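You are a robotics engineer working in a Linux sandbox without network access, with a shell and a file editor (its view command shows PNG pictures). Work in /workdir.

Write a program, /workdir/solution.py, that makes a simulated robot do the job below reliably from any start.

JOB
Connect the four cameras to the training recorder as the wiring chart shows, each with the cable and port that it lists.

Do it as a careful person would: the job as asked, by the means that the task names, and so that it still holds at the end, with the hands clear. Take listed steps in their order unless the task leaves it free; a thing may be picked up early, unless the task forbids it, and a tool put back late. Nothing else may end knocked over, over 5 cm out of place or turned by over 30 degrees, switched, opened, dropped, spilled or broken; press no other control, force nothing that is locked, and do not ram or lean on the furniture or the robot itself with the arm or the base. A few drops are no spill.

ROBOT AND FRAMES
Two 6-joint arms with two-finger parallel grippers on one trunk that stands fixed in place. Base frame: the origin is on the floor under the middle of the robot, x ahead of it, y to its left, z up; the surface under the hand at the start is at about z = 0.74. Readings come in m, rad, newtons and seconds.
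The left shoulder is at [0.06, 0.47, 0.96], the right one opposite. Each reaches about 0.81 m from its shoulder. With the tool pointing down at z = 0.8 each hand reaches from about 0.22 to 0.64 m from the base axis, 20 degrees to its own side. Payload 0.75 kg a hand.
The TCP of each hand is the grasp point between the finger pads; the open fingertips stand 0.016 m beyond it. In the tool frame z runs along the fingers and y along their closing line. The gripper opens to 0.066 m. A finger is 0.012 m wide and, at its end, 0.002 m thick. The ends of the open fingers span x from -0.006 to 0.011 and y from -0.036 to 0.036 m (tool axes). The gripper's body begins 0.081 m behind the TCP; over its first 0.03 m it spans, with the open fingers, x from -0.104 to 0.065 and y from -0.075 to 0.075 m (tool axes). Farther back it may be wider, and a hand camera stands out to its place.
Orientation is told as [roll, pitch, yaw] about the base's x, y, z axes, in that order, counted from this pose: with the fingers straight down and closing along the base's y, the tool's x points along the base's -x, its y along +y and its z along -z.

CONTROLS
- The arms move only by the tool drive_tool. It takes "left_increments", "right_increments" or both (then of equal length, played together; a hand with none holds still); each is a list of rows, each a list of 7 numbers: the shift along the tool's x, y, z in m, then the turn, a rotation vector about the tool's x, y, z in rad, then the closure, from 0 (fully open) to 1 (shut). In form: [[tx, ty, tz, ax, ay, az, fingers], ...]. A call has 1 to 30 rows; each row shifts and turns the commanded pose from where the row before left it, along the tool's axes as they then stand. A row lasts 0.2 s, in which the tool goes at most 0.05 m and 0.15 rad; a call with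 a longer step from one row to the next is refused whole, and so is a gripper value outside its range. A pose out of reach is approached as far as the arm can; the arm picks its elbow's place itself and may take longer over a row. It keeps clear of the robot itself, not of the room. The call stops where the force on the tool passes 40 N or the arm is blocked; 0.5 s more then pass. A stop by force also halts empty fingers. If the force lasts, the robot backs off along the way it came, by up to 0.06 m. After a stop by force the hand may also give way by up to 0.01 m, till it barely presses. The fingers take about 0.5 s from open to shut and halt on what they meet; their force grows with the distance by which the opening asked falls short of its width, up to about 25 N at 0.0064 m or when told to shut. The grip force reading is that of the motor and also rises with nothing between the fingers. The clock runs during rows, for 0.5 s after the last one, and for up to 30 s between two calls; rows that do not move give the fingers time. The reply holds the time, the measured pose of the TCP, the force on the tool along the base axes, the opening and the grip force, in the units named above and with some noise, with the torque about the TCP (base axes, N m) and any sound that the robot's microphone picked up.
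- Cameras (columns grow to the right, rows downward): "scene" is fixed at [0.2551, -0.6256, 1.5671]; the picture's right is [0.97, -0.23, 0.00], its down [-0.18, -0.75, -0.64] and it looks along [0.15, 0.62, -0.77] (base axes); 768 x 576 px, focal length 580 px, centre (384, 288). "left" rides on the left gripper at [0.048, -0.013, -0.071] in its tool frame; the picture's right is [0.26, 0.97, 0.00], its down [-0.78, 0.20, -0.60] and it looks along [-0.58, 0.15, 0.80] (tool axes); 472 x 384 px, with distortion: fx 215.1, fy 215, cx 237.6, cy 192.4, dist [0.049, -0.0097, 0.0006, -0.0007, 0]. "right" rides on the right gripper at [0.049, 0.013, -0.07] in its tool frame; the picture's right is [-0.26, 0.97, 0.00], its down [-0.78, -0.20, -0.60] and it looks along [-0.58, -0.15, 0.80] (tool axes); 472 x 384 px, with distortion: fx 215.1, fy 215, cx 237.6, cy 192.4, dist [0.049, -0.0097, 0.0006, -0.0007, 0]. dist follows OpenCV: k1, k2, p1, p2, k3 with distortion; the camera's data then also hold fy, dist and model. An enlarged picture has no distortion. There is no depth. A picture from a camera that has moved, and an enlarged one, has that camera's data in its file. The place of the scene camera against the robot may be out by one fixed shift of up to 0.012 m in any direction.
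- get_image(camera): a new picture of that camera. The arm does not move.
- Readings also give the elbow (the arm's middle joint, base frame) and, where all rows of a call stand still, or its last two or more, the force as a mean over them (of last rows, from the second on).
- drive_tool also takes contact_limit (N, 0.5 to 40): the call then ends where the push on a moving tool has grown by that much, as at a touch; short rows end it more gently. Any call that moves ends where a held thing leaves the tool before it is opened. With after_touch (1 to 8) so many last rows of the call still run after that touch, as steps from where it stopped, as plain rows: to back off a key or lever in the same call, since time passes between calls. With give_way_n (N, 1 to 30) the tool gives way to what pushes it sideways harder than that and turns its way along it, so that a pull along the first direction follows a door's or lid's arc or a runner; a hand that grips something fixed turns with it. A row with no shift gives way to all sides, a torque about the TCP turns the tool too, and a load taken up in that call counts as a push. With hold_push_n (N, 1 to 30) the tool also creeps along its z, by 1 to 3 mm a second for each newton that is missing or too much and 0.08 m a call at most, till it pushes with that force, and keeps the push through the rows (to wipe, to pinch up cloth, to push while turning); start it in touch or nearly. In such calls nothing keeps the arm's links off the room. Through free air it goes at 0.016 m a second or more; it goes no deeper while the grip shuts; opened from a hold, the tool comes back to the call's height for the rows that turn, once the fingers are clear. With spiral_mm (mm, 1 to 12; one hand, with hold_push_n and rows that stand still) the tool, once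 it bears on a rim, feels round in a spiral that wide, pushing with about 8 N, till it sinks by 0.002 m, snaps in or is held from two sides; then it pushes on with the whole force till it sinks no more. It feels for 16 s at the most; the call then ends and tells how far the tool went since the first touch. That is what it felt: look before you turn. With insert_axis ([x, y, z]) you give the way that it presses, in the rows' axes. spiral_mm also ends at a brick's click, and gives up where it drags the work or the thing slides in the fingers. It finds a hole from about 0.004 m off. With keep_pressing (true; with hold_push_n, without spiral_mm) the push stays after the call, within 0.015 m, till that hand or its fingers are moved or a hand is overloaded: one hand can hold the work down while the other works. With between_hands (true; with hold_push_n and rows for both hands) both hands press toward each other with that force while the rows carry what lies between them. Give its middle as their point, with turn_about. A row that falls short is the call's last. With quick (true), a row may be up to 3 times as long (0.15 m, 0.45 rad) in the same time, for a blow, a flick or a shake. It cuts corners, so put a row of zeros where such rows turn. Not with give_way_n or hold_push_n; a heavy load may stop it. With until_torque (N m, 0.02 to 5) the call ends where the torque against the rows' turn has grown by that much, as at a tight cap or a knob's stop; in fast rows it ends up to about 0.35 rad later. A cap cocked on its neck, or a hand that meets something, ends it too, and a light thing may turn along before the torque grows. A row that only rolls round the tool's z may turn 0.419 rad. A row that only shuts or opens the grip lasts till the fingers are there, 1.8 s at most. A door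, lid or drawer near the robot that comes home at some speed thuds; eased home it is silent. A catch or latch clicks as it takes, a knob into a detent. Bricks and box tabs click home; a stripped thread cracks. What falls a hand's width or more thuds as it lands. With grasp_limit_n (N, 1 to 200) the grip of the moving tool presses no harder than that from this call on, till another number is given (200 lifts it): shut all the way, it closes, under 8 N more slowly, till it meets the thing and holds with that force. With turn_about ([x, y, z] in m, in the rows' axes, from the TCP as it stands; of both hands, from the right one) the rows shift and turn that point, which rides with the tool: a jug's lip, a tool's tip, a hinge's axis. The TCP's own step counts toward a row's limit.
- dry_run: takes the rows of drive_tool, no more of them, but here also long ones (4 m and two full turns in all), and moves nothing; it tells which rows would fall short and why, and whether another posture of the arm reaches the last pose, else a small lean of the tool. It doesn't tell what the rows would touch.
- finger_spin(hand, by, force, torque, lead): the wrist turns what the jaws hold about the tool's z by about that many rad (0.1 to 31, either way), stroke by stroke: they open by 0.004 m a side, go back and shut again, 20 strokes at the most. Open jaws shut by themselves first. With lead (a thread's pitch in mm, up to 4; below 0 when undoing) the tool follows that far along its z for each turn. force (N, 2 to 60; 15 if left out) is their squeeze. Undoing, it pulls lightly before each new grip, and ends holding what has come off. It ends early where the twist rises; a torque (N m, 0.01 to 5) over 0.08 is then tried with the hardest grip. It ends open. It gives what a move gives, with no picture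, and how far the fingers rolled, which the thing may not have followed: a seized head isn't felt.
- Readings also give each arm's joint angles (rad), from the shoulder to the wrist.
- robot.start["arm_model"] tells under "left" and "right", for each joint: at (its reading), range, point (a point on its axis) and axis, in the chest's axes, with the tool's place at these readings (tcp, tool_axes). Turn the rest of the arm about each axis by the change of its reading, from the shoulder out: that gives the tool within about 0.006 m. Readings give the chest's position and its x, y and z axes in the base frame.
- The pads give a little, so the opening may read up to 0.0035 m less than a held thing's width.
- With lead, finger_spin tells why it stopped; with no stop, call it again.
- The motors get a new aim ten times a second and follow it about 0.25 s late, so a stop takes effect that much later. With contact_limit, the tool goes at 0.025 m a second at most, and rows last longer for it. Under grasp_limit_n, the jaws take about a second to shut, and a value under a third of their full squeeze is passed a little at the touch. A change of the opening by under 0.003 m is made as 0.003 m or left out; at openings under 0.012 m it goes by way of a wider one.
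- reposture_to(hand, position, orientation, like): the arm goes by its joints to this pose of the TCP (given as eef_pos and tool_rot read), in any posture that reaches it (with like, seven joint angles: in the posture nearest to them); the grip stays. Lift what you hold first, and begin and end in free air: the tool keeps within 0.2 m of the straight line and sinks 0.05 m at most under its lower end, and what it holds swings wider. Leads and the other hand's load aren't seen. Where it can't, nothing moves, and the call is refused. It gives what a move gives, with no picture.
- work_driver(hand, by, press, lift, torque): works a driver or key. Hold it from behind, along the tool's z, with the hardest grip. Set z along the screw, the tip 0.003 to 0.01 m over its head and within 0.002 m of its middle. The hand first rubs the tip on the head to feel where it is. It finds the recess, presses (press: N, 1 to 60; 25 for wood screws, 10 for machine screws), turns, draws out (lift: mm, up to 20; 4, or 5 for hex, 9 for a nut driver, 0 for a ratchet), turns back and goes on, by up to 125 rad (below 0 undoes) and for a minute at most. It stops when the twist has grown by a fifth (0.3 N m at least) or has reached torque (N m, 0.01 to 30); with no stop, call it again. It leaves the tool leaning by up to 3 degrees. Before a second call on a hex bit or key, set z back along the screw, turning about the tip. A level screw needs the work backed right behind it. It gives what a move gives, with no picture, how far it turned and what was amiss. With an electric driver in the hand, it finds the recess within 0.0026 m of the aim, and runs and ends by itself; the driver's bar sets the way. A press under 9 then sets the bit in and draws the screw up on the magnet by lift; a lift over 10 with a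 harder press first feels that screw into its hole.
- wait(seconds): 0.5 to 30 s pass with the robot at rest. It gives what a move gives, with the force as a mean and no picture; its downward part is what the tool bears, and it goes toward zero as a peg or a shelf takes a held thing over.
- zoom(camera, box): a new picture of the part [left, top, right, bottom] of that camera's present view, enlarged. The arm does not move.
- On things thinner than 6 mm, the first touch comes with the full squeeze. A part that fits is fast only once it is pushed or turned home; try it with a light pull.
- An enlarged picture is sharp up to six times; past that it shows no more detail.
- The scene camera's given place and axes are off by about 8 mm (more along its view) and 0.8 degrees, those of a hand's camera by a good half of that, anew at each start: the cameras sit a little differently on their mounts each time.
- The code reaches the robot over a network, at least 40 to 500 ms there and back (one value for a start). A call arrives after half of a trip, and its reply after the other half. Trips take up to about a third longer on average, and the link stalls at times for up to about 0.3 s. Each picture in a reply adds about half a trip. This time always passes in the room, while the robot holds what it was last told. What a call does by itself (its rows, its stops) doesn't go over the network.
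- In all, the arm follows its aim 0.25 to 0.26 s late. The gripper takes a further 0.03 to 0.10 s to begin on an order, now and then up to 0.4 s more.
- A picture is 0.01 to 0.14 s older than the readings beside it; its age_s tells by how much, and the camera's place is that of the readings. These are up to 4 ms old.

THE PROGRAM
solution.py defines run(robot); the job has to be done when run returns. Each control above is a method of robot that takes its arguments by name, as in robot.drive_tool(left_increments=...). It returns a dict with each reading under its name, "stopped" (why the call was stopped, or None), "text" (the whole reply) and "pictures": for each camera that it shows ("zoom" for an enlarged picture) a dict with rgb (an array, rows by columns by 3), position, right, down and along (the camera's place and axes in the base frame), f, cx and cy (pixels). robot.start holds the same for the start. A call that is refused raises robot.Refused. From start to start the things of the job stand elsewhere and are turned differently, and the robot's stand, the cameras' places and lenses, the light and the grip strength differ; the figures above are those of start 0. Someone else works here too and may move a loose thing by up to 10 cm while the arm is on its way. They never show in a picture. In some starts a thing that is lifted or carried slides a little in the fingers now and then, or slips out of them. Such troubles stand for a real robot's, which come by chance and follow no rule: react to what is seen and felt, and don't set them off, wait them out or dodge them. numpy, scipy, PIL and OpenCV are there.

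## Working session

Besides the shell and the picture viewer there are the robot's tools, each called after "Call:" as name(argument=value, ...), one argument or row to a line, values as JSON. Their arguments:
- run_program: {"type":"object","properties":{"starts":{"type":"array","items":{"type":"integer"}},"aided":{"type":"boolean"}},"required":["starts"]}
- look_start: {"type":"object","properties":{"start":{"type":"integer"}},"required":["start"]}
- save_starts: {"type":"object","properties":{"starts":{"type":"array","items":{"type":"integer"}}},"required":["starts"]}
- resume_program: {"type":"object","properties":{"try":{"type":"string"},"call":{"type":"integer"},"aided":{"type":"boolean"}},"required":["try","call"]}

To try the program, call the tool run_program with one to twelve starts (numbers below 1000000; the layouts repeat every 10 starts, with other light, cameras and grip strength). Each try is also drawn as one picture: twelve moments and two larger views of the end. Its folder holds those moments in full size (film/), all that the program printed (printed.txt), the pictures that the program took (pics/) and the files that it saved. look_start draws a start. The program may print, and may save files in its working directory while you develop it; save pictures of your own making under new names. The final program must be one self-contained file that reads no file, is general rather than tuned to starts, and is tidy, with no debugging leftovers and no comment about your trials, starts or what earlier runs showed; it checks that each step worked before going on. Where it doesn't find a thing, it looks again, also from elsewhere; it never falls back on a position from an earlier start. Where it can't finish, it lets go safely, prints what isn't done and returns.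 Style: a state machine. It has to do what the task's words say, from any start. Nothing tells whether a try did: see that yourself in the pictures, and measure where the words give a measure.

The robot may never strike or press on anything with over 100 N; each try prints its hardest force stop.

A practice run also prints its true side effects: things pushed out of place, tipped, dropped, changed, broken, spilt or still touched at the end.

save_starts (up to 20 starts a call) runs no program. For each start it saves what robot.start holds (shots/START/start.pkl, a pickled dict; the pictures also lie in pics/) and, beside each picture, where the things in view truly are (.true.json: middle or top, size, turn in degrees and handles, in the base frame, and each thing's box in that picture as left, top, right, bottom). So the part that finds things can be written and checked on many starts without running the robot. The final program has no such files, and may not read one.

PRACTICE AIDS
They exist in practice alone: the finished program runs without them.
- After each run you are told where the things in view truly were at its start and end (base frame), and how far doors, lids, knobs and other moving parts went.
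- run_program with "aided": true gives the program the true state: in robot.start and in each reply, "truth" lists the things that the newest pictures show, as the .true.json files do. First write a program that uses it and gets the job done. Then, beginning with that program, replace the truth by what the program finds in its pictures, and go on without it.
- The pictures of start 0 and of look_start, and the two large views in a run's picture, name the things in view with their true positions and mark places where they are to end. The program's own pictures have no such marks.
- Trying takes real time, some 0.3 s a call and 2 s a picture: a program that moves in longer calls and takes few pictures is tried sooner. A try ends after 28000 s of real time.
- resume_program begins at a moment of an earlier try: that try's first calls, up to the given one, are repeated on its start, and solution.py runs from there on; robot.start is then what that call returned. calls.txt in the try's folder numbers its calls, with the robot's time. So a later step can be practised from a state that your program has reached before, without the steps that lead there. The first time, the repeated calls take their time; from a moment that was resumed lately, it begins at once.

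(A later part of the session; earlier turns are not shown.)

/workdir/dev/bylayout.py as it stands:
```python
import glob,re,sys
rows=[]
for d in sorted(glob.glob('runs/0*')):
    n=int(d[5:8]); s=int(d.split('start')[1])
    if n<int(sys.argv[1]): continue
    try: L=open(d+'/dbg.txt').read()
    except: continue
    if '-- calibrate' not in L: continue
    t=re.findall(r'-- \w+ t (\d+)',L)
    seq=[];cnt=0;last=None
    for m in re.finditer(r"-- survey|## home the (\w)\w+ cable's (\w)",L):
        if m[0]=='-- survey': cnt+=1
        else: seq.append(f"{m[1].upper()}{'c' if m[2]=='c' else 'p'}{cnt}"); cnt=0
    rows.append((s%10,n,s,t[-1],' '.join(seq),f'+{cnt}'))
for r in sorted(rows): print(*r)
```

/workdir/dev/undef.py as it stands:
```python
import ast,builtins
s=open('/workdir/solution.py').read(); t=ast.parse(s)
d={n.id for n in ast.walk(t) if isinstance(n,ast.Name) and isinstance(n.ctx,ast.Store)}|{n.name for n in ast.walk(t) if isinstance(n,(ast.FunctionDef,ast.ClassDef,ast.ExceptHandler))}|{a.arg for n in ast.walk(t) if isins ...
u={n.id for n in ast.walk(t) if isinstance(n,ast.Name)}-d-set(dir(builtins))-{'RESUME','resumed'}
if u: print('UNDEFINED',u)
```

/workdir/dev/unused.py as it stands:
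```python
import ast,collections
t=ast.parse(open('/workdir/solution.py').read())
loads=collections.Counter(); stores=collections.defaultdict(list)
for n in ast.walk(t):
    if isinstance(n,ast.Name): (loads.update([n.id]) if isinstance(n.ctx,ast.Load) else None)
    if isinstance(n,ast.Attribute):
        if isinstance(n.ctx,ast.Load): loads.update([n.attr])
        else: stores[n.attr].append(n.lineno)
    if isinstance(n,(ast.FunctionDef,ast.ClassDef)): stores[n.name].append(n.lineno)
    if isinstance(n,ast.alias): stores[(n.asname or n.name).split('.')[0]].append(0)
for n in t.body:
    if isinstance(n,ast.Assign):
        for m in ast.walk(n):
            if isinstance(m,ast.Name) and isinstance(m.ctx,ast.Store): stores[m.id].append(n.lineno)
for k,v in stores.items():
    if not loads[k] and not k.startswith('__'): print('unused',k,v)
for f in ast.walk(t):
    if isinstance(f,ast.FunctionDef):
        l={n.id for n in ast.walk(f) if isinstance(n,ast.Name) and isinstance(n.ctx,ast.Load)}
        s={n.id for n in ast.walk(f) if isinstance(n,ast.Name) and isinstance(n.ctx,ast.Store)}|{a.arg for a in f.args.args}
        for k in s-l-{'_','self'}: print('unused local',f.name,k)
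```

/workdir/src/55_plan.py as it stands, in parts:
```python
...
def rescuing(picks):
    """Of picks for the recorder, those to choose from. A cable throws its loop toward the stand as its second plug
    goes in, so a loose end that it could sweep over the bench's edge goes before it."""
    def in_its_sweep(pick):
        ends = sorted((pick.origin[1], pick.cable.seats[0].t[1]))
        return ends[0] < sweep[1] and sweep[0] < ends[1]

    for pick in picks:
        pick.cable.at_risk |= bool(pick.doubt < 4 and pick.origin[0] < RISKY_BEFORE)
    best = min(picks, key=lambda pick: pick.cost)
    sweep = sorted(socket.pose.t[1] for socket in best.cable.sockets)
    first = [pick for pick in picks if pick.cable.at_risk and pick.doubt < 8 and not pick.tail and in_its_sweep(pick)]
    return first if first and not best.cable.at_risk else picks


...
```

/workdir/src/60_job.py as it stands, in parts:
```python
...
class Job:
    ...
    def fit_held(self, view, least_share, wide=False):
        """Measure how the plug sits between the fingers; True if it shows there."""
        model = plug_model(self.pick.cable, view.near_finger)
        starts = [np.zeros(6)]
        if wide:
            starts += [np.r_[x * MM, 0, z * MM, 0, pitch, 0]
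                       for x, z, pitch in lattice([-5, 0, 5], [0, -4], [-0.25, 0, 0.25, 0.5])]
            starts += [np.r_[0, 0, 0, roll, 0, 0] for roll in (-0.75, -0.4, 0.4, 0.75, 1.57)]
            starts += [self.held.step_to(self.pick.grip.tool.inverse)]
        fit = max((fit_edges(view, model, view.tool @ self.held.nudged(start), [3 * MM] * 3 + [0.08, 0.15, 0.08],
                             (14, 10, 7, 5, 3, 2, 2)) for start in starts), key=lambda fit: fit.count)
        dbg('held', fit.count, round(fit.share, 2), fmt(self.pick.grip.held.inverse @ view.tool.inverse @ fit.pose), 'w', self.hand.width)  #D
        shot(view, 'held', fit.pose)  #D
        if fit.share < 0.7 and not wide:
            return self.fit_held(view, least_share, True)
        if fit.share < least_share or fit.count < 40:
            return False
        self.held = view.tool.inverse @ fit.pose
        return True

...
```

Call:
run_program(
  starts=[413,423,433,443,453,421,431,441,419,412,418,417],
)

```text
start 413: the program ran to its end; ended at 1003 s after 669 calls; force stops 3, the hardest at 40 N; side effects: none; picture: runs/072_start413/film.png
truly, at the start (base frame, m): red network cable middle [0.259, 0.229, 0.744]; red plug middle [0.221, 0.047, 0.745], turned 176.0 degrees; red plug middle [0.269, 0.046, 0.745], turned 177.0 degrees; green network cable middle [0.324, -0.207, 0.744]; green plug middle [0.359, -0.03, 0.745], turned -15.0 degrees; green plug middle [0.395, -0.035, 0.745], turned -19.0 degrees; orange network cable middle [0.335, 0.279, 0.744]; orange plug middle [0.394, 0.105, 0.745], turned -156.0 degrees; orange plug middle [0.437, 0.125, 0.745], turned -153.0 degrees; purple network cable middle [0.236, -0.256, 0.744]; purple plug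 middle [0.196, -0.071, 0.745], turned 8.0 degrees; purple plug middle [0.241, -0.078, 0.745], turned 7.0 degrees
truly, at the end (base frame, m): red network cable middle [0.304, 0.186, 0.753]; red plug middle [0.456, -0.007, 0.772], turned -92.0 degrees; red plug middle [0.457, 0.38, 0.772], turned -89.0 degrees; green network cable middle [0.281, 0.171, 0.753]; green plug middle [0.457, 0.245, 0.772], turned -90.0 degrees; green plug middle [0.457, 0.064, 0.772], turned -91.0 degrees; orange network cable middle [0.279, -0.128, 0.753]; orange plug middle [0.457, -0.225, 0.772], turned -91.0 degrees; orange plug middle [0.457, -0.044, 0.772], turned -90.0 degrees; purple network cable middle [0.303, -0.167, 0.753]; purple plug middle [0.457, 0.028, 0.772], turned -90.0 degrees; purple plug middle [0.457, -0.36, 0.772], turned -91.0 degrees

start 423: the program ran to its end; ended at 903 s after 616 calls; force stops 1, the hardest at 40 N; side effects: none; picture: runs/072_start423/film.png
truly, at the start (base frame, m): red network cable middle [0.259, 0.229, 0.744]; red plug middle [0.221, 0.047, 0.745], turned 176.0 degrees; red plug middle [0.269, 0.046, 0.745], turned 177.0 degrees; green network cable middle [0.324, -0.207, 0.744]; green plug middle [0.359, -0.03, 0.745], turned -15.0 degrees; green plug middle [0.395, -0.035, 0.745], turned -19.0 degrees; orange network cable middle [0.335, 0.279, 0.744]; orange plug middle [0.394, 0.105, 0.745], turned -156.0 degrees; orange plug middle [0.437, 0.125, 0.745], turned -153.0 degrees; purple network cable middle [0.236, -0.256, 0.744]; purple plug middle [0.196, -0.071, 0.745], turned 8.0 degrees; purple plug middle [0.241, -0.078, 0.745], turned 7.0 degrees
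truly, at the end (base frame, m): red network cable middle [0.312, 0.158, 0.753]; red plug middle [0.457, -0.009, 0.772], turned -88.0 degrees; red plug middle [0.457, 0.379, 0.772], turned -88.0 degrees; green network cable middle [0.279, 0.162, 0.752]; green plug middle [0.457, 0.245, 0.772], turned -89.0 degrees; green plug middle [0.457, 0.064, 0.772], turned -90.0 degrees; orange network cable middle [0.284, -0.105, 0.753]; orange plug middle [0.457, -0.225, 0.772], turned -90.0 degrees; orange plug middle [0.457, -0.044, 0.772], turned -91.0 degrees; purple network cable middle [0.303, -0.167, 0.753]; purple plug middle [0.457, 0.028, 0.772], turned -90.0 degrees; purple plug middle [0.457, -0.36, 0.772], turned -90.0 degrees; teal t-shirt middle [0.321, -0.736, 0.786], its own corners (two of the hem, then the upper outer ends) [[0.364, -0.638, 0.742], [0.345, -0.67, 0.741], [0.281, -0.64, 0.771], [0.296, -0.64, 0.744]], the middle of its top edge [0.3, -0.795, 0.819], 12% lying open

start 433: the program ran to its end; ended at 1019 s after 687 calls; force stops 0; side effects: none; picture: runs/072_start433/film.png
truly, at the start (base frame, m): red network cable middle [0.259, 0.229, 0.744]; red plug middle [0.221, 0.048, 0.745], turned 176.0 degrees; red plug middle [0.269, 0.046, 0.745], turned 177.0 degrees; green network cable middle [0.324, -0.207, 0.744]; green plug middle [0.359, -0.03, 0.745], turned -15.0 degrees; green plug middle [0.395, -0.035, 0.745], turned -19.0 degrees; orange network cable middle [0.335, 0.279, 0.744]; orange plug middle [0.394, 0.105, 0.745], turned -156.0 degrees; orange plug middle [0.437, 0.125, 0.745], turned -153.0 degrees; purple network cable middle [0.236, -0.256, 0.744]; purple plug middle [0.196, -0.071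, 0.745], turned 8.0 degrees; purple plug middle [0.241, -0.078, 0.745], turned 7.0 degrees
truly, at the end (base frame, m): red network cable middle [0.304, 0.185, 0.753]; red plug middle [0.457, -0.008, 0.772], turned -90.0 degrees; red plug middle [0.457, 0.38, 0.772], turned -89.0 degrees; green network cable middle [0.281, 0.17, 0.754]; green plug middle [0.457, 0.245, 0.772], turned -89.0 degrees; green plug middle [0.457, 0.064, 0.772], turned -91.0 degrees; orange network cable middle [0.279, -0.13, 0.753]; orange plug middle [0.457, -0.225, 0.772], turned -90.0 degrees; orange plug middle [0.457, -0.044, 0.772], turned -89.0 degrees; purple network cable middle [0.304, -0.168, 0.752]; purple plug middle [0.457, 0.028, 0.772], turned -89.0 degrees; purple plug middle [0.457, -0.36, 0.772], turned -90.0 degrees

start 443: the program ran to its end; ended at 1048 s after 620 calls; force stops 0; side effects: none; picture: runs/072_start443/film.png
truly, at the start (base frame, m): red network cable middle [0.259, 0.229, 0.744]; red plug middle [0.221, 0.047, 0.745], turned 176.0 degrees; red plug middle [0.269, 0.046, 0.745], turned 177.0 degrees; green network cable middle [0.324, -0.207, 0.744]; green plug middle [0.359, -0.03, 0.745], turned -15.0 degrees; green plug middle [0.395, -0.035, 0.745], turned -19.0 degrees; orange network cable middle [0.335, 0.279, 0.744]; orange plug middle [0.394, 0.105, 0.745], turned -156.0 degrees; orange plug middle [0.437, 0.125, 0.745], turned -153.0 degrees; purple network cable middle [0.236, -0.256, 0.744]; purple plug middle [0.196, -0.071, 0.745], turned 8.0 degrees; purple plug middle [0.241, -0.078, 0.745], turned 7.0 degrees
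truly, at the end (base frame, m): red network cable middle [0.304, 0.186, 0.753]; red plug middle [0.457, -0.008, 0.772], turned -90.0 degrees; red plug middle [0.457, 0.38, 0.772], turned -89.0 degrees; green network cable middle [0.311, 0.073, 0.753]; green plug middle [0.457, 0.244, 0.772], turned -88.0 degrees; green plug middle [0.457, 0.064, 0.772], turned -89.0 degrees; orange network cable middle [0.313, -0.067, 0.752]; orange plug middle [0.457, -0.225, 0.772], turned -91.0 degrees; orange plug middle [0.457, -0.044, 0.772], turned -91.0 degrees; purple network cable middle [0.303, -0.165, 0.754]; purple plug middle [0.457, 0.028, 0.772], turned -90.0 degrees; purple plug middle [0.457, -0.36, 0.772], turned -91.0 degrees

start 453: the program ran to its end; ended at 936 s after 604 calls; force stops 0; side effects: none; picture: runs/072_start453/film.png
truly, at the start (base frame, m): red network cable middle [0.259, 0.229, 0.744]; red plug middle [0.221, 0.047, 0.745], turned 176.0 degrees; red plug middle [0.269, 0.046, 0.745], turned 177.0 degrees; green network cable middle [0.324, -0.207, 0.744]; green plug middle [0.359, -0.03, 0.745], turned -15.0 degrees; green plug middle [0.395, -0.035, 0.745], turned -19.0 degrees; orange network cable middle [0.335, 0.279, 0.744]; orange plug middle [0.394, 0.105, 0.745], turned -156.0 degrees; orange plug middle [0.437, 0.125, 0.745], turned -153.0 degrees; purple network cable middle [0.236, -0.256, 0.744]; purple plug middle [0.196, -0.071, 0.745], turned 8.0 degrees; purple plug middle [0.241, -0.078, 0.745], turned 7.0 degrees
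truly, at the end (base frame, m): red network cable middle [0.304, 0.186, 0.754]; red plug middle [0.457, -0.008, 0.772], turned -90.0 degrees; red plug middle [0.457, 0.38, 0.772], turned -90.0 degrees; green network cable middle [0.326, 0.059, 0.755]; green plug middle [0.457, 0.244, 0.772], turned -88.0 degrees; green plug middle [0.457, 0.064, 0.772], turned -89.0 degrees; orange network cable middle [0.309, -0.092, 0.755]; orange plug middle [0.457, -0.225, 0.772], turned -91.0 degrees; orange plug middle [0.457, -0.044, 0.772], turned -90.0 degrees; purple network cable middle [0.304, -0.166, 0.752]; purple plug middle [0.457, 0.028, 0.772], turned -89.0 degrees; purple plug middle [0.457, -0.36, 0.772], turned -91.0 degrees; teal t-shirt middle [0.321, -0.736, 0.786], its own corners (two of the hem, then the upper outer ends) [[0.364, -0.638, 0.742], [0.345, -0.67, 0.741], [0.281, -0.64, 0.771], [0.296, -0.64, 0.744]], the middle of its top edge [0.3, -0.795, 0.819], 12% lying open

start 421: the program ran to its end; ended at 1071 s after 659 calls; force stops 1, the hardest at 40 N; side effects: none; picture: runs/072_start421/film.png
truly, at the start (base frame, m): red network cable middle [0.252, 0.33, 0.743]; red plug middle [0.213, 0.15, 0.745], turned 175.0 degrees; red plug middle [0.26, 0.146, 0.745], turned 175.0 degrees; green network cable middle [0.324, -0.177, 0.744]; green plug middle [0.292, 0.003, 0.745], turned 5.0 degrees; green plug middle [0.34, 0.008, 0.745], turned 2.0 degrees; orange network cable middle [0.307, 0.268, 0.743]; orange plug middle [0.305, 0.084, 0.745], turned -146.0 degrees; orange plug middle [0.345, 0.11, 0.745], turned -146.0 degrees; purple network cable middle [0.266, -0.307, 0.744]; purple plug middle [0.208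, -0.122, 0.745], turned 12.0 degrees; purple plug middle [0.242, -0.141, 0.745], turned 23.0 degrees
truly, at the end (base frame, m): red network cable middle [0.303, 0.185, 0.756]; red plug middle [0.457, 0.38, 0.772], turned -89.0 degrees; green network cable middle [0.303, 0.129, 0.754]; green plug middle [0.457, 0.064, 0.772], turned -91.0 degrees; orange network cable middle [0.391, -0.037, 0.753]; orange plug middle [0.457, -0.224, 0.772], turned -92.0 degrees; orange plug middle [0.457, -0.044, 0.772], turned -89.0 degrees; purple network cable middle [0.303, -0.166, 0.752]; purple plug middle [0.457, 0.028, 0.772], turned -90.0 degrees; purple plug middle [0.457, -0.36, 0.772], turned -90.0 degrees; teal t-shirt middle [0.321, -0.736, 0.786], its own corners (two of the hem, then the upper outer ends) [[0.364, -0.638, 0.742], [0.345, -0.67, 0.741], [0.281, -0.64, 0.771], [0.296, -0.64, 0.744]], the middle of its top edge [0.3, -0.795, 0.819], 12% lying open

start 431: the program ran to its end; ended at 2413 s after 1658 calls; force stops 2, the hardest at 40 N; side effects: none; picture: runs/072_start431/film.png
truly, at the start (base frame, m): red network cable middle [0.252, 0.33, 0.743]; red plug middle [0.213, 0.15, 0.745], turned 175.0 degrees; red plug middle [0.26, 0.146, 0.745], turned 175.0 degrees; green network cable middle [0.324, -0.177, 0.744]; green plug middle [0.292, 0.003, 0.745], turned 5.0 degrees; green plug middle [0.34, 0.008, 0.745], turned 2.0 degrees; orange network cable middle [0.307, 0.268, 0.743]; orange plug middle [0.305, 0.084, 0.745], turned -146.0 degrees; orange plug middle [0.345, 0.11, 0.745], turned -146.0 degrees; purple network cable middle [0.266, -0.307, 0.744]; purple plug middle [0.208, -0.122, 0.745], turned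 12.0 degrees; purple plug middle [0.242, -0.141, 0.745], turned 23.0 degrees
truly, at the end (base frame, m): red network cable middle [0.322, 0.201, 0.754]; red plug middle [0.457, -0.007, 0.772], turned -92.0 degrees; red plug middle [0.457, 0.379, 0.772], turned -88.0 degrees; green network cable middle [0.354, 0.124, 0.76]; green plug middle [0.457, 0.064, 0.772], turned 91.0 degrees; green plug middle [0.455, 0.245, 0.772], turned -88.0 degrees; orange network cable middle [0.286, -0.101, 0.752]; orange plug middle [0.456, -0.225, 0.772], turned -91.0 degrees; orange plug middle [0.457, -0.044, 0.772], turned -89.0 degrees; purple network cable middle [0.303, -0.167, 0.753]; purple plug middle [0.457, 0.028, 0.772], turned -89.0 degrees; purple plug middle [0.457, -0.359, 0.772], turned -92.0 degrees; teal t-shirt middle [0.321, -0.736, 0.786], its own corners (two of the hem, then the upper outer ends) [[0.364, -0.638, 0.742], [0.345, -0.67, 0.741], [0.281, -0.64, 0.771], [0.296, -0.64, 0.744]], the middle of its top edge [0.3, -0.795, 0.819], 12% lying open

start 441: the program ran to its end; ended at 1101 s after 723 calls; force stops 0; side effects: none; picture: runs/072_start441/film.png
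truly, at the start (base frame, m): red network cable middle [0.252, 0.33, 0.743]; red plug middle [0.213, 0.15, 0.745], turned 175.0 degrees; red plug middle [0.26, 0.146, 0.745], turned 175.0 degrees; green network cable middle [0.324, -0.177, 0.744]; green plug middle [0.292, 0.003, 0.745], turned 5.0 degrees; green plug middle [0.34, 0.008, 0.745], turned 2.0 degrees; orange network cable middle [0.307, 0.268, 0.743]; orange plug middle [0.305, 0.084, 0.745], turned -146.0 degrees; orange plug middle [0.345, 0.11, 0.745], turned -146.0 degrees; purple network cable middle [0.266, -0.307, 0.744]; purple plug middle [0.208, -0.122, 0.745], turned 12.0 degrees; purple plug middle [0.242, -0.141, 0.745], turned 23.0 degrees
truly, at the end (base frame, m): red network cable middle [0.304, 0.187, 0.755]; red plug middle [0.457, 0.38, 0.772], turned -89.0 degrees; green network cable middle [0.309, 0.114, 0.753]; green plug middle [0.457, 0.245, 0.772], turned -88.0 degrees; green plug middle [0.457, 0.064, 0.772], turned -90.0 degrees; orange network cable middle [0.291, -0.089, 0.751]; orange plug middle [0.457, -0.225, 0.772], turned -89.0 degrees; orange plug middle [0.457, -0.044, 0.772], turned -89.0 degrees; purple network cable middle [0.303, -0.168, 0.753]; purple plug middle [0.457, -0.36, 0.772], turned -91.0 degrees; teal t-shirt middle [0.321, -0.736, 0.786], its own corners (two of the hem, then the upper outer ends) [[0.364, -0.638, 0.742], [0.345, -0.67, 0.741], [0.281, -0.64, 0.771], [0.296, -0.64, 0.744]], the middle of its top edge [0.3, -0.795, 0.819], 12% lying open

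start 419: the program ran to its end; ended at 1014 s after 670 calls; force stops 0; side effects: none; picture: runs/072_start419/film.png
truly, at the start (base frame, m): red network cable middle [0.222, 0.334, 0.744]; red plug middle [0.184, 0.15, 0.745], turned 177.0 degrees; red plug middle [0.227, 0.155, 0.745], turned 173.0 degrees; green network cable middle [0.388, -0.323, 0.743]; green plug middle [0.375, -0.149, 0.745], turned 12.0 degrees; green plug middle [0.422, -0.139, 0.745], turned 12.0 degrees; orange network cable middle [0.32, 0.281, 0.744]; orange plug middle [0.38, 0.107, 0.745], turned -156.0 degrees; orange plug middle [0.422, 0.128, 0.745], turned -152.0 degrees; purple network cable middle [0.282, -0.201, 0.743]; purple plug middle [0.291, -0.017, 0.745], turned -10.0 degrees; purple plug middle [0.338, -0.026, 0.745], turned -10.0 degrees
truly, at the end (base frame, m): red network cable middle [0.304, 0.189, 0.754]; red plug middle [0.457, -0.008, 0.772], turned -89.0 degrees; red plug middle [0.457, 0.38, 0.772], turned -90.0 degrees; green network cable middle [0.28, 0.171, 0.753]; green plug middle [0.457, 0.244, 0.772], turned -88.0 degrees; green plug middle [0.457, 0.064, 0.772], turned -90.0 degrees; orange network cable middle [0.28, -0.124, 0.751]; orange plug middle [0.457, -0.225, 0.772], turned -91.0 degrees; orange plug middle [0.457, -0.044, 0.772], turned -90.0 degrees; purple network cable middle [0.332, -0.167, 0.756]; purple plug middle [0.457, -0.36, 0.772], turned -91.0 degrees; purple plug middle [0.457, 0.028, 0.772], turned -89.0 degrees; teal t-shirt middle [0.321, -0.736, 0.786], its own corners (two of the hem, then the upper outer ends) [[0.364, -0.638, 0.742], [0.345, -0.67, 0.741], [0.281, -0.64, 0.771],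 [0.296, -0.64, 0.744]], the middle of its top edge [0.3, -0.795, 0.819], 12% lying open

start 412: the program ran to its end; ended at 1039 s after 530 calls; force stops 0; side effects: none; picture: runs/072_start412/film.png
truly, at the start (base frame, m): red network cable middle [0.287, 0.318, 0.743]; red plug middle [0.202, 0.155, 0.745], turned 160.0 degrees; red plug middle [0.247, 0.139, 0.745], turned 160.0 degrees; green network cable middle [0.392, -0.261, 0.745]; green plug middle [0.335, -0.089, 0.745], turned 15.0 degrees; green plug middle [0.381, -0.077, 0.745], turned 15.0 degrees; orange network cable middle [0.422, 0.315, 0.745]; orange plug middle [0.409, 0.171, 0.753], turned 142.0 degrees; orange plug middle [0.411, 0.126, 0.746], turned 153.0 degrees; purple network cable middle [0.323, -0.303, 0.743]; purple plug middle [0.206, -0.161, 0.745], turned 32.0 degrees; purple plug middle [0.246, -0.135, 0.745], turned 32.0 degrees
truly, at the end (base frame, m): red network cable middle [0.304, 0.185, 0.755]; red plug middle [0.457, -0.008, 0.772], turned -90.0 degrees; red plug middle [0.457, 0.379, 0.772], turned -88.0 degrees; green network cable middle [0.278, 0.148, 0.752]; green plug middle [0.457, 0.064, 0.772], turned -90.0 degrees; orange network cable middle [0.322, -0.159, 0.752]; orange plug middle [0.457, -0.225, 0.772], turned -91.0 degrees; orange plug middle [0.457, -0.044, 0.772], turned -90.0 degrees; purple network cable middle [0.303, -0.168, 0.753]; purple plug middle [0.457, 0.028, 0.772], turned -89.0 degrees; purple plug middle [0.457, -0.359, 0.772], turned -92.0 degrees

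start 418: the program ran to its end; ended at 1048 s after 528 calls; force stops 1, the hardest at 40 N; side effects: none; picture: runs/072_start418/film.png
truly, at the start (base frame, m): red network cable middle [0.294, 0.218, 0.743]; red plug middle [0.194, 0.064, 0.745], turned 155.0 degrees; red plug middle [0.237, 0.043, 0.745], turned 155.0 degrees; green network cable middle [0.336, -0.179, 0.743]; green plug middle [0.314, 0.004, 0.745], turned -1.0 degrees; green plug middle [0.362, 0.003, 0.745], turned -1.0 degrees; orange network cable middle [0.419, 0.376, 0.744]; orange plug middle [0.373, 0.203, 0.745], turned 164.0 degrees; orange plug middle [0.419, 0.189, 0.745], turned 164.0 degrees; purple network cable middle [0.249, -0.245, 0.743]; purple plug middle [0.253, -0.061, 0.745], turned -9.0 degrees; purple plug middle [0.3, -0.068, 0.745], turned -9.0 degrees
truly, at the end (base frame, m): red network cable middle [0.304, 0.187, 0.752]; red plug middle [0.457, -0.008, 0.772], turned -91.0 degrees; red plug middle [0.457, 0.38, 0.772], turned -90.0 degrees; green network cable middle [0.279, 0.152, 0.754]; green plug middle [0.457, 0.245, 0.772], turned -90.0 degrees; green plug middle [0.457, 0.064, 0.772], turned -90.0 degrees; orange network cable middle [0.279, -0.126, 0.755]; orange plug middle [0.457, -0.225, 0.772], turned -91.0 degrees; orange plug middle [0.457, -0.044, 0.772], turned -91.0 degrees; purple network cable middle [0.304, -0.164, 0.753]; purple plug middle [0.457, 0.028, 0.772], turned -90.0 degrees; purple plug middle [0.457, -0.36, 0.772], turned -91.0 degrees

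start 417: the program ran to its end; ended at 1196 s after 672 calls; force stops 1, the hardest at 40 N; side effects: none; picture: runs/072_start417/film.png
truly, at the start (base frame, m): red network cable middle [0.272, 0.256, 0.743]; red plug middle [0.222, 0.079, 0.745], turned 172.0 degrees; red plug middle [0.27, 0.072, 0.745], turned 172.0 degrees; green network cable middle [0.429, -0.195, 0.743]; green plug middle [0.393, -0.043, 0.745], turned 38.0 degrees; green plug middle [0.431, -0.013, 0.745], turned 38.0 degrees; orange network cable middle [0.412, 0.297, 0.744]; orange plug middle [0.38, 0.119, 0.745], turned 175.0 degrees; orange plug middle [0.428, 0.115, 0.745], turned 175.0 degrees; purple network cable middle [0.259, -0.359, 0.743]; purple plug middle [0.232, -0.177, 0.745], turned 1.0 degrees; purple plug middle [0.28, -0.176, 0.745], turned 1.0 degrees
truly, at the end (base frame, m): red network cable middle [0.306, 0.183, 0.751]; red plug middle [0.457, -0.008, 0.772], turned -90.0 degrees; red plug middle [0.457, 0.38, 0.772], turned -89.0 degrees; green network cable middle [0.405, 0.133, 0.759]; green plug middle [0.457, 0.246, 0.772], turned -92.0 degrees; green plug middle [0.457, 0.064, 0.772], turned -88.0 degrees; orange network cable middle [0.32, -0.061, 0.753]; orange plug middle [0.457, -0.224, 0.772], turned -92.0 degrees; orange plug middle [0.456, -0.044, 0.772], turned -90.0 degrees; purple network cable middle [0.303, -0.168, 0.753]; purple plug middle [0.457, 0.028, 0.772], turned -88.0 degrees; purple plug middle [0.457, -0.36, 0.772], turned -90.0 degrees; teal t-shirt middle [0.321, -0.736, 0.786], its own corners (two of the hem, then the upper outer ends) [[0.364, -0.638, 0.742], [0.346, -0.67, 0.741], [0.281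, -0.639, 0.771], [0.296, -0.64, 0.744]], the middle of its top edge [0.3, -0.795, 0.819], 12% lying open
```

```bash
cd /workdir; grep -H . runs/072_*/printed.txt | cut -c1-160; python3 dev/bylayout.py 072 | cut -c1-200; for s in 421 441 412 431; do echo == $s; tac runs/072_start$s/dbg.txt | sed '/-- inspect/q' | tac | grep shows | sed -e "s/ shows the//; s/cable's //; s/recorder //" | cut -c1-80; done
```

```text
1 72 421 1067 Pc6 Rc1 Oc3 Gc2 Op1 Gp1 Pp2 Rp1 +1
1 72 431 2409 Pc6 Rc2 Oc2 Gc2 Op2 Pp2 Rp1 Gp35 +1
1 72 441 1097 Pc6 Rc1 Oc2 Gc2 Op2 Pp2 Rp1 Gp2 +1
2 72 412 1034 Rc1 Gc2 Pc1 Oc2 Gp1 Op1 Pp1 Rp1 +1
3 72 413 999 Rc7 Gc1 Pc1 Oc2 Gp1 Op2 Pp2 Rp1 +1
3 72 423 899 Rc7 Gc1 Pc1 Oc2 Rp1 Op1 Gp2 Pp2 +1
3 72 433 1015 Rc7 Gc1 Pc1 Oc2 Gp1 Op1 Pp2 Rp1 +1
3 72 443 1043 Rc6 Gc1 Pc1 Oc2 Op2 Gp2 Rp1 Pp2 +1
3 72 453 931 Rc7 Gc1 Pc1 Oc2 Op1 Pp2 Gp2 Rp1 +1
7 72 417 1191 Pc1 Rc1 Oc2 Gc2 Gp1 Rp1 Pp8 Op3 +1
8 72 418 1042 Pc1 Rc1 Gc1 Oc2 Gp1 Op2 Rp1 Pp1 +1
9 72 419 1010 Rc5 Pc2 Oc2 Gc4 Gp1 Op1 Pp2 Rp1 +1
== 421
[641] purple camera 0.99 2902 58 1.0 [-0.5  0.1  0.2]
[644] orange camera 1.0 4548 76 1.0 [-1.1  0.3 -0.2]
[647] orange port 1.0 4528 71 1.0 [ 0.6 -0.4 -0.1]
[647] red port 1.0 5804 66 0.87 [ 0.4 -0.  -0.2]
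[651] purple port 1.0 3932 68 1.0 [ 0.  -0.1  0.1]
[651] green port 0.99 3789 53 0.98 [-0.1  0.1 -0.1]
[654] green camera 0.99 3741 57 1.0 [ 0.6 -0.4 -0.3]
[657] red camera 1.0 2666 34 1.0 [-0.6  0.3 -0.1]
== 441
[705] purple camera 0.98 2667 57 1.0 [0.5 0.4 0.2]
[708] orange camera 1.0 3854 67 1.0 [-0.1 -0.3 -0.4]
[711] orange port 1.0 3769 51 1.0 [-0.1 -0.  -0.3]
[711] red port 1.0 4678 66 0.99 [ 0.2  0.2 -0.3]
[715] purple port 0.99 4206 74 1.0 [ 0.3 -0.1 -0.1]
[715] green port 0.98 4146 69 0.99 [ 0.2 -0.1 -0.1]
[718] green camera 0.98 3840 68 1.0 [ 0.4 -0.9 -0.4]
[721] red camera 1.0 2843 48 1.0 [-0.6 -0.4 -0.2]
== 412
[512] purple camera 0.97 4738 76 1.0 [-0.1  0.4  0.1]
[515] orange camera 1.0 4630 78 1.0 [ 0.5  0.3 -0.1]
[518] orange port 1.0 4339 69 1.0 [0.3 0.3 0.3]
[518] red port 1.0 5533 72 0.99 [0.6 0.8 0.3]
[522] green port 0.99 4474 69 0.97 [0.5 0.2 0.2]
[522] purple port 0.99 4673 79 1.0 [0.8 0.  0.1]
[525] green camera 0.99 4101 69 1.0 [ 0.8 -0.1 -0.4]
[528] red camera 1.0 3245 32 1.0 [-0.8  0.4  0. ]
== 431
[1640] purple camera 0.98 2470 53 1.0 [-0.7  1.   0.1]
[1643] orange camera 1.0 3891 71 1.0 [-1.2 -0.1 -0.4]
[1646] orange port 1.0 4148 69 1.0 [-0.   0.1  0. ]
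[1646] red port 1.0 5369 82 0.99 [-0.1  0.5  0.1]
[1650] purple port 0.99 4669 80 1.0 [-0.2  0.1 -0.2]
[1650] green port 0.98 4510 72 0.97 [ 0.2 -0.1 -0.2]
[1653] green camera 0.99 5633 92 1.0 [-1.7 -0.9 -0.6]
[1656] red camera 1.0 3359 43 1.0 [-0.8 -0.7 -0.1]
```

```bash
cd /workdir; python3 dev/brief.py 072_start431 | cut -c1-170
```

```text
== 072_start431
 order ['purple','red','orange','green'] [['green','purple']]
73 Gc R (25,0,0) r [.284 .015] 96 g l >(381.414.975.5)
95 Pc R (25,15,0) r [.234 -.118] 116 g l >(316.4-103.182.7)
118 Gc R (25,0,0) r [.379 .021] 76 g l >(257.437.8112.2)
147 rake Pc R [.202 -.106] 100
157 rake Pc R [.204 -.107] 103
167 Pc R (21,0,0) d21 [.31 -.09] 84 g l e HOME
212 Rc L (21,0,0) d21 [.254 .145] -96 g l !stop give up >(39.18.-45.)
238 Rc L (21,0,0) d21 [.322 .187] -72 g l e HOME
279 Oc L (21,0,0) r [.298 .077] -56 g l >(41.-8.-6.)
304 Oc R (25,0,0) d25 [.408 -.079] -52 g l e HOME
348 Gc L (17,-15,0) d25 [.259 .044] 108 g l RG >(254.599.137.3) !stop !stop
373 Gc L (25,-30,-9) d25 [.324 .039] 100 g l e HOME
418 Op R (40,-30,-17) d40 [.445 -.2 ] -16 g l give up >(35.-28.-75.)
447 Op R (25,0,0) d25 [.38 -.278] -36 g l e HOME
485 Pp R (21,0,9) r [.277 -.166] 60 g l >(33.6.75.)
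511 Pp L (21,0,0) d21 [.331 .058] 76 g l e HOME
552 Rp L (32,-30,-17) d32 [.219 .196] -76 g l e HOME
609 tug Gp L 3 (25,0,0) [.165 .025] 175.6 w.0037 >(37.16.105.)
633 tug Gp L 9 (8,0,0) [.444 -.037] -6. w.0053 >(41.8.-45.) !stop
655 Gp L (25,-15,0) d25 [.341 -.031] -76
658 tug Gp L 3 (8,0,0) [.341 -.034] -84. w.0037 >(29.2.-105.)
680 Gp L (25,0,0) d25 [.288 .004] -92 g l >(35.-14.-75.)
704 Gp L (25,0,0) r [.33 -.092] -92 g l >(39.-12.-6.)
730 Gp L (25,0,9) r [.369 -.1 ] -84 g l >(29.-10.-12.)
755 Gp L (25,0,17) r [.297 -.09 ] -112 g l >(33.-12.-9.)
780 tug Gp L 7 (8,0,0) [.326 -.095] -96. w.0042 >(37.-2.-105.)
803 Gp L (25,0,0) d25 [.38 -.049] -72 g l >(35.32.9.)
832 Gp L (25,-15,0) r [.382 .288] 76 g l >(41.34.3.)
861 Gp L (25,-15,-9) r [.403 .318] 68 g l >(37.34.75.) !stop
890 tug Gp L 3 (8,0,-12) [.411 .308] 56. w.0033 >(35.26.3.)
919 Gp L (25,0,0) d25 [.374 .261] 68
922 tug Gp L 1 (8,0,0) [.374 .26 ] 72. w.0037 >(41.16..)
945 Gp L (25,0,0) d25 [.41 .164] 32 g l >(31.26.75.)
970 Gp L (25,0,-9) r [.344 .252] 72 g l >(39.20.45.)
996 tug Gp L 1 (8,0,0) [.4 .191] 32. w.0022 >(31.20.15.)
1018 Gp L (25,0,0) d25 [.355 .156] 16 g l >(35.4..)
1043 Gp L (25,0,-9) r [.348 .04 ] -12 g l >(41.12.-15.)
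1067 Gp L (25,0,0) r [.406 .121] -4 g l >(41.20.15.)
1092 tug Gp L 3 (8,0,0) [.418 .179] 2. w.0015
1125 tug Gp L 5 (8,0,0) [.417 .173] 16. w.0033 >(33.8.-45.)
1149 Gp L (25,0,0) d25 [.344 .1 ] -20 g l >(27.2.-9.)
1176 tug Gp L 1 (8,0,0) [.268 .018] -84. w.0029 >(27.8.-9.)
1199 Gp L (25,-15,0) d25 [.276 .077] -68 g l >(41.8.-45.)
1224 Gp L (25,0,0) r [.414 .086] -24 g l >(39.-10.-3.)
1267 tug Gp L 9 (8,0,0) [.349 -.081] -92. w.0037 >(27.-6.-105.)
1289 Gp L (25,0,0) d25 [.347 -.044] -68
1292 tug Gp L 5 (8,0,0) [.35 -.044] -76. w.0018 >(27.36.9.)
1331 Gp L (25,-15,0) d25 [.328 .141] -112
1357 Gp L (25,-15,-9) d25 [.4 .298] 72
1360 tug Gp L 7 (8,0,0) [.401 .299] 6.
1393 tug Gp L 1 (25,0,-12) [.401 .298] 72. w.0037 >(31.-10.-75.)
1435 Gp L (25,0,0) d25 [.315 -.091] -72
1438 tug Gp L 5 (8,0,0) [.317 -.092] -72. w.0022 >(35.-4.-6.)
1476 Gp L (25,0,0) d25 [.358 -.031] -48
1479 tug Gp L 1 (8,0,0) [.36 -.033] -48. w.0048 >(27..-9.)
1503 Gp L (25,0,0) d25 [.267 .001] -84
1506 tug Gp L 7 (8,0,0) [.27 .001] -88. w.0037 >(41.30..)
1545 Gp L (25,0,0) d25 [.402 .319] 12
1548 Gp L (21,-15,44) d21 [.404 .319] 11 g l
1585 Gp L (21,-15,44) d21 [.394 .33 ] 20 g l RG >(401.4305.633.2) l e HOME INSPECT
```

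```bash
cd /workdir && cp -r src dev/src_b072 && cat dev/final.sh && dev/final.sh && wc -l solution.py && grep -n "#D\|open(\|dbg\|pickle\|savez\|imwrite" solution.py | head
```

```text
#!/bin/bash
# the tidy build: all source files without the lines tagged #D
cd /workdir; cat src/[1-6]*.py | grep -v '#D$' > solution.py
python3 -m py_compile solution.py; python3 dev/undef.py; python3 dev/unused.py; wc -l solution.py
2227 solution.py
2227 solution.py
```

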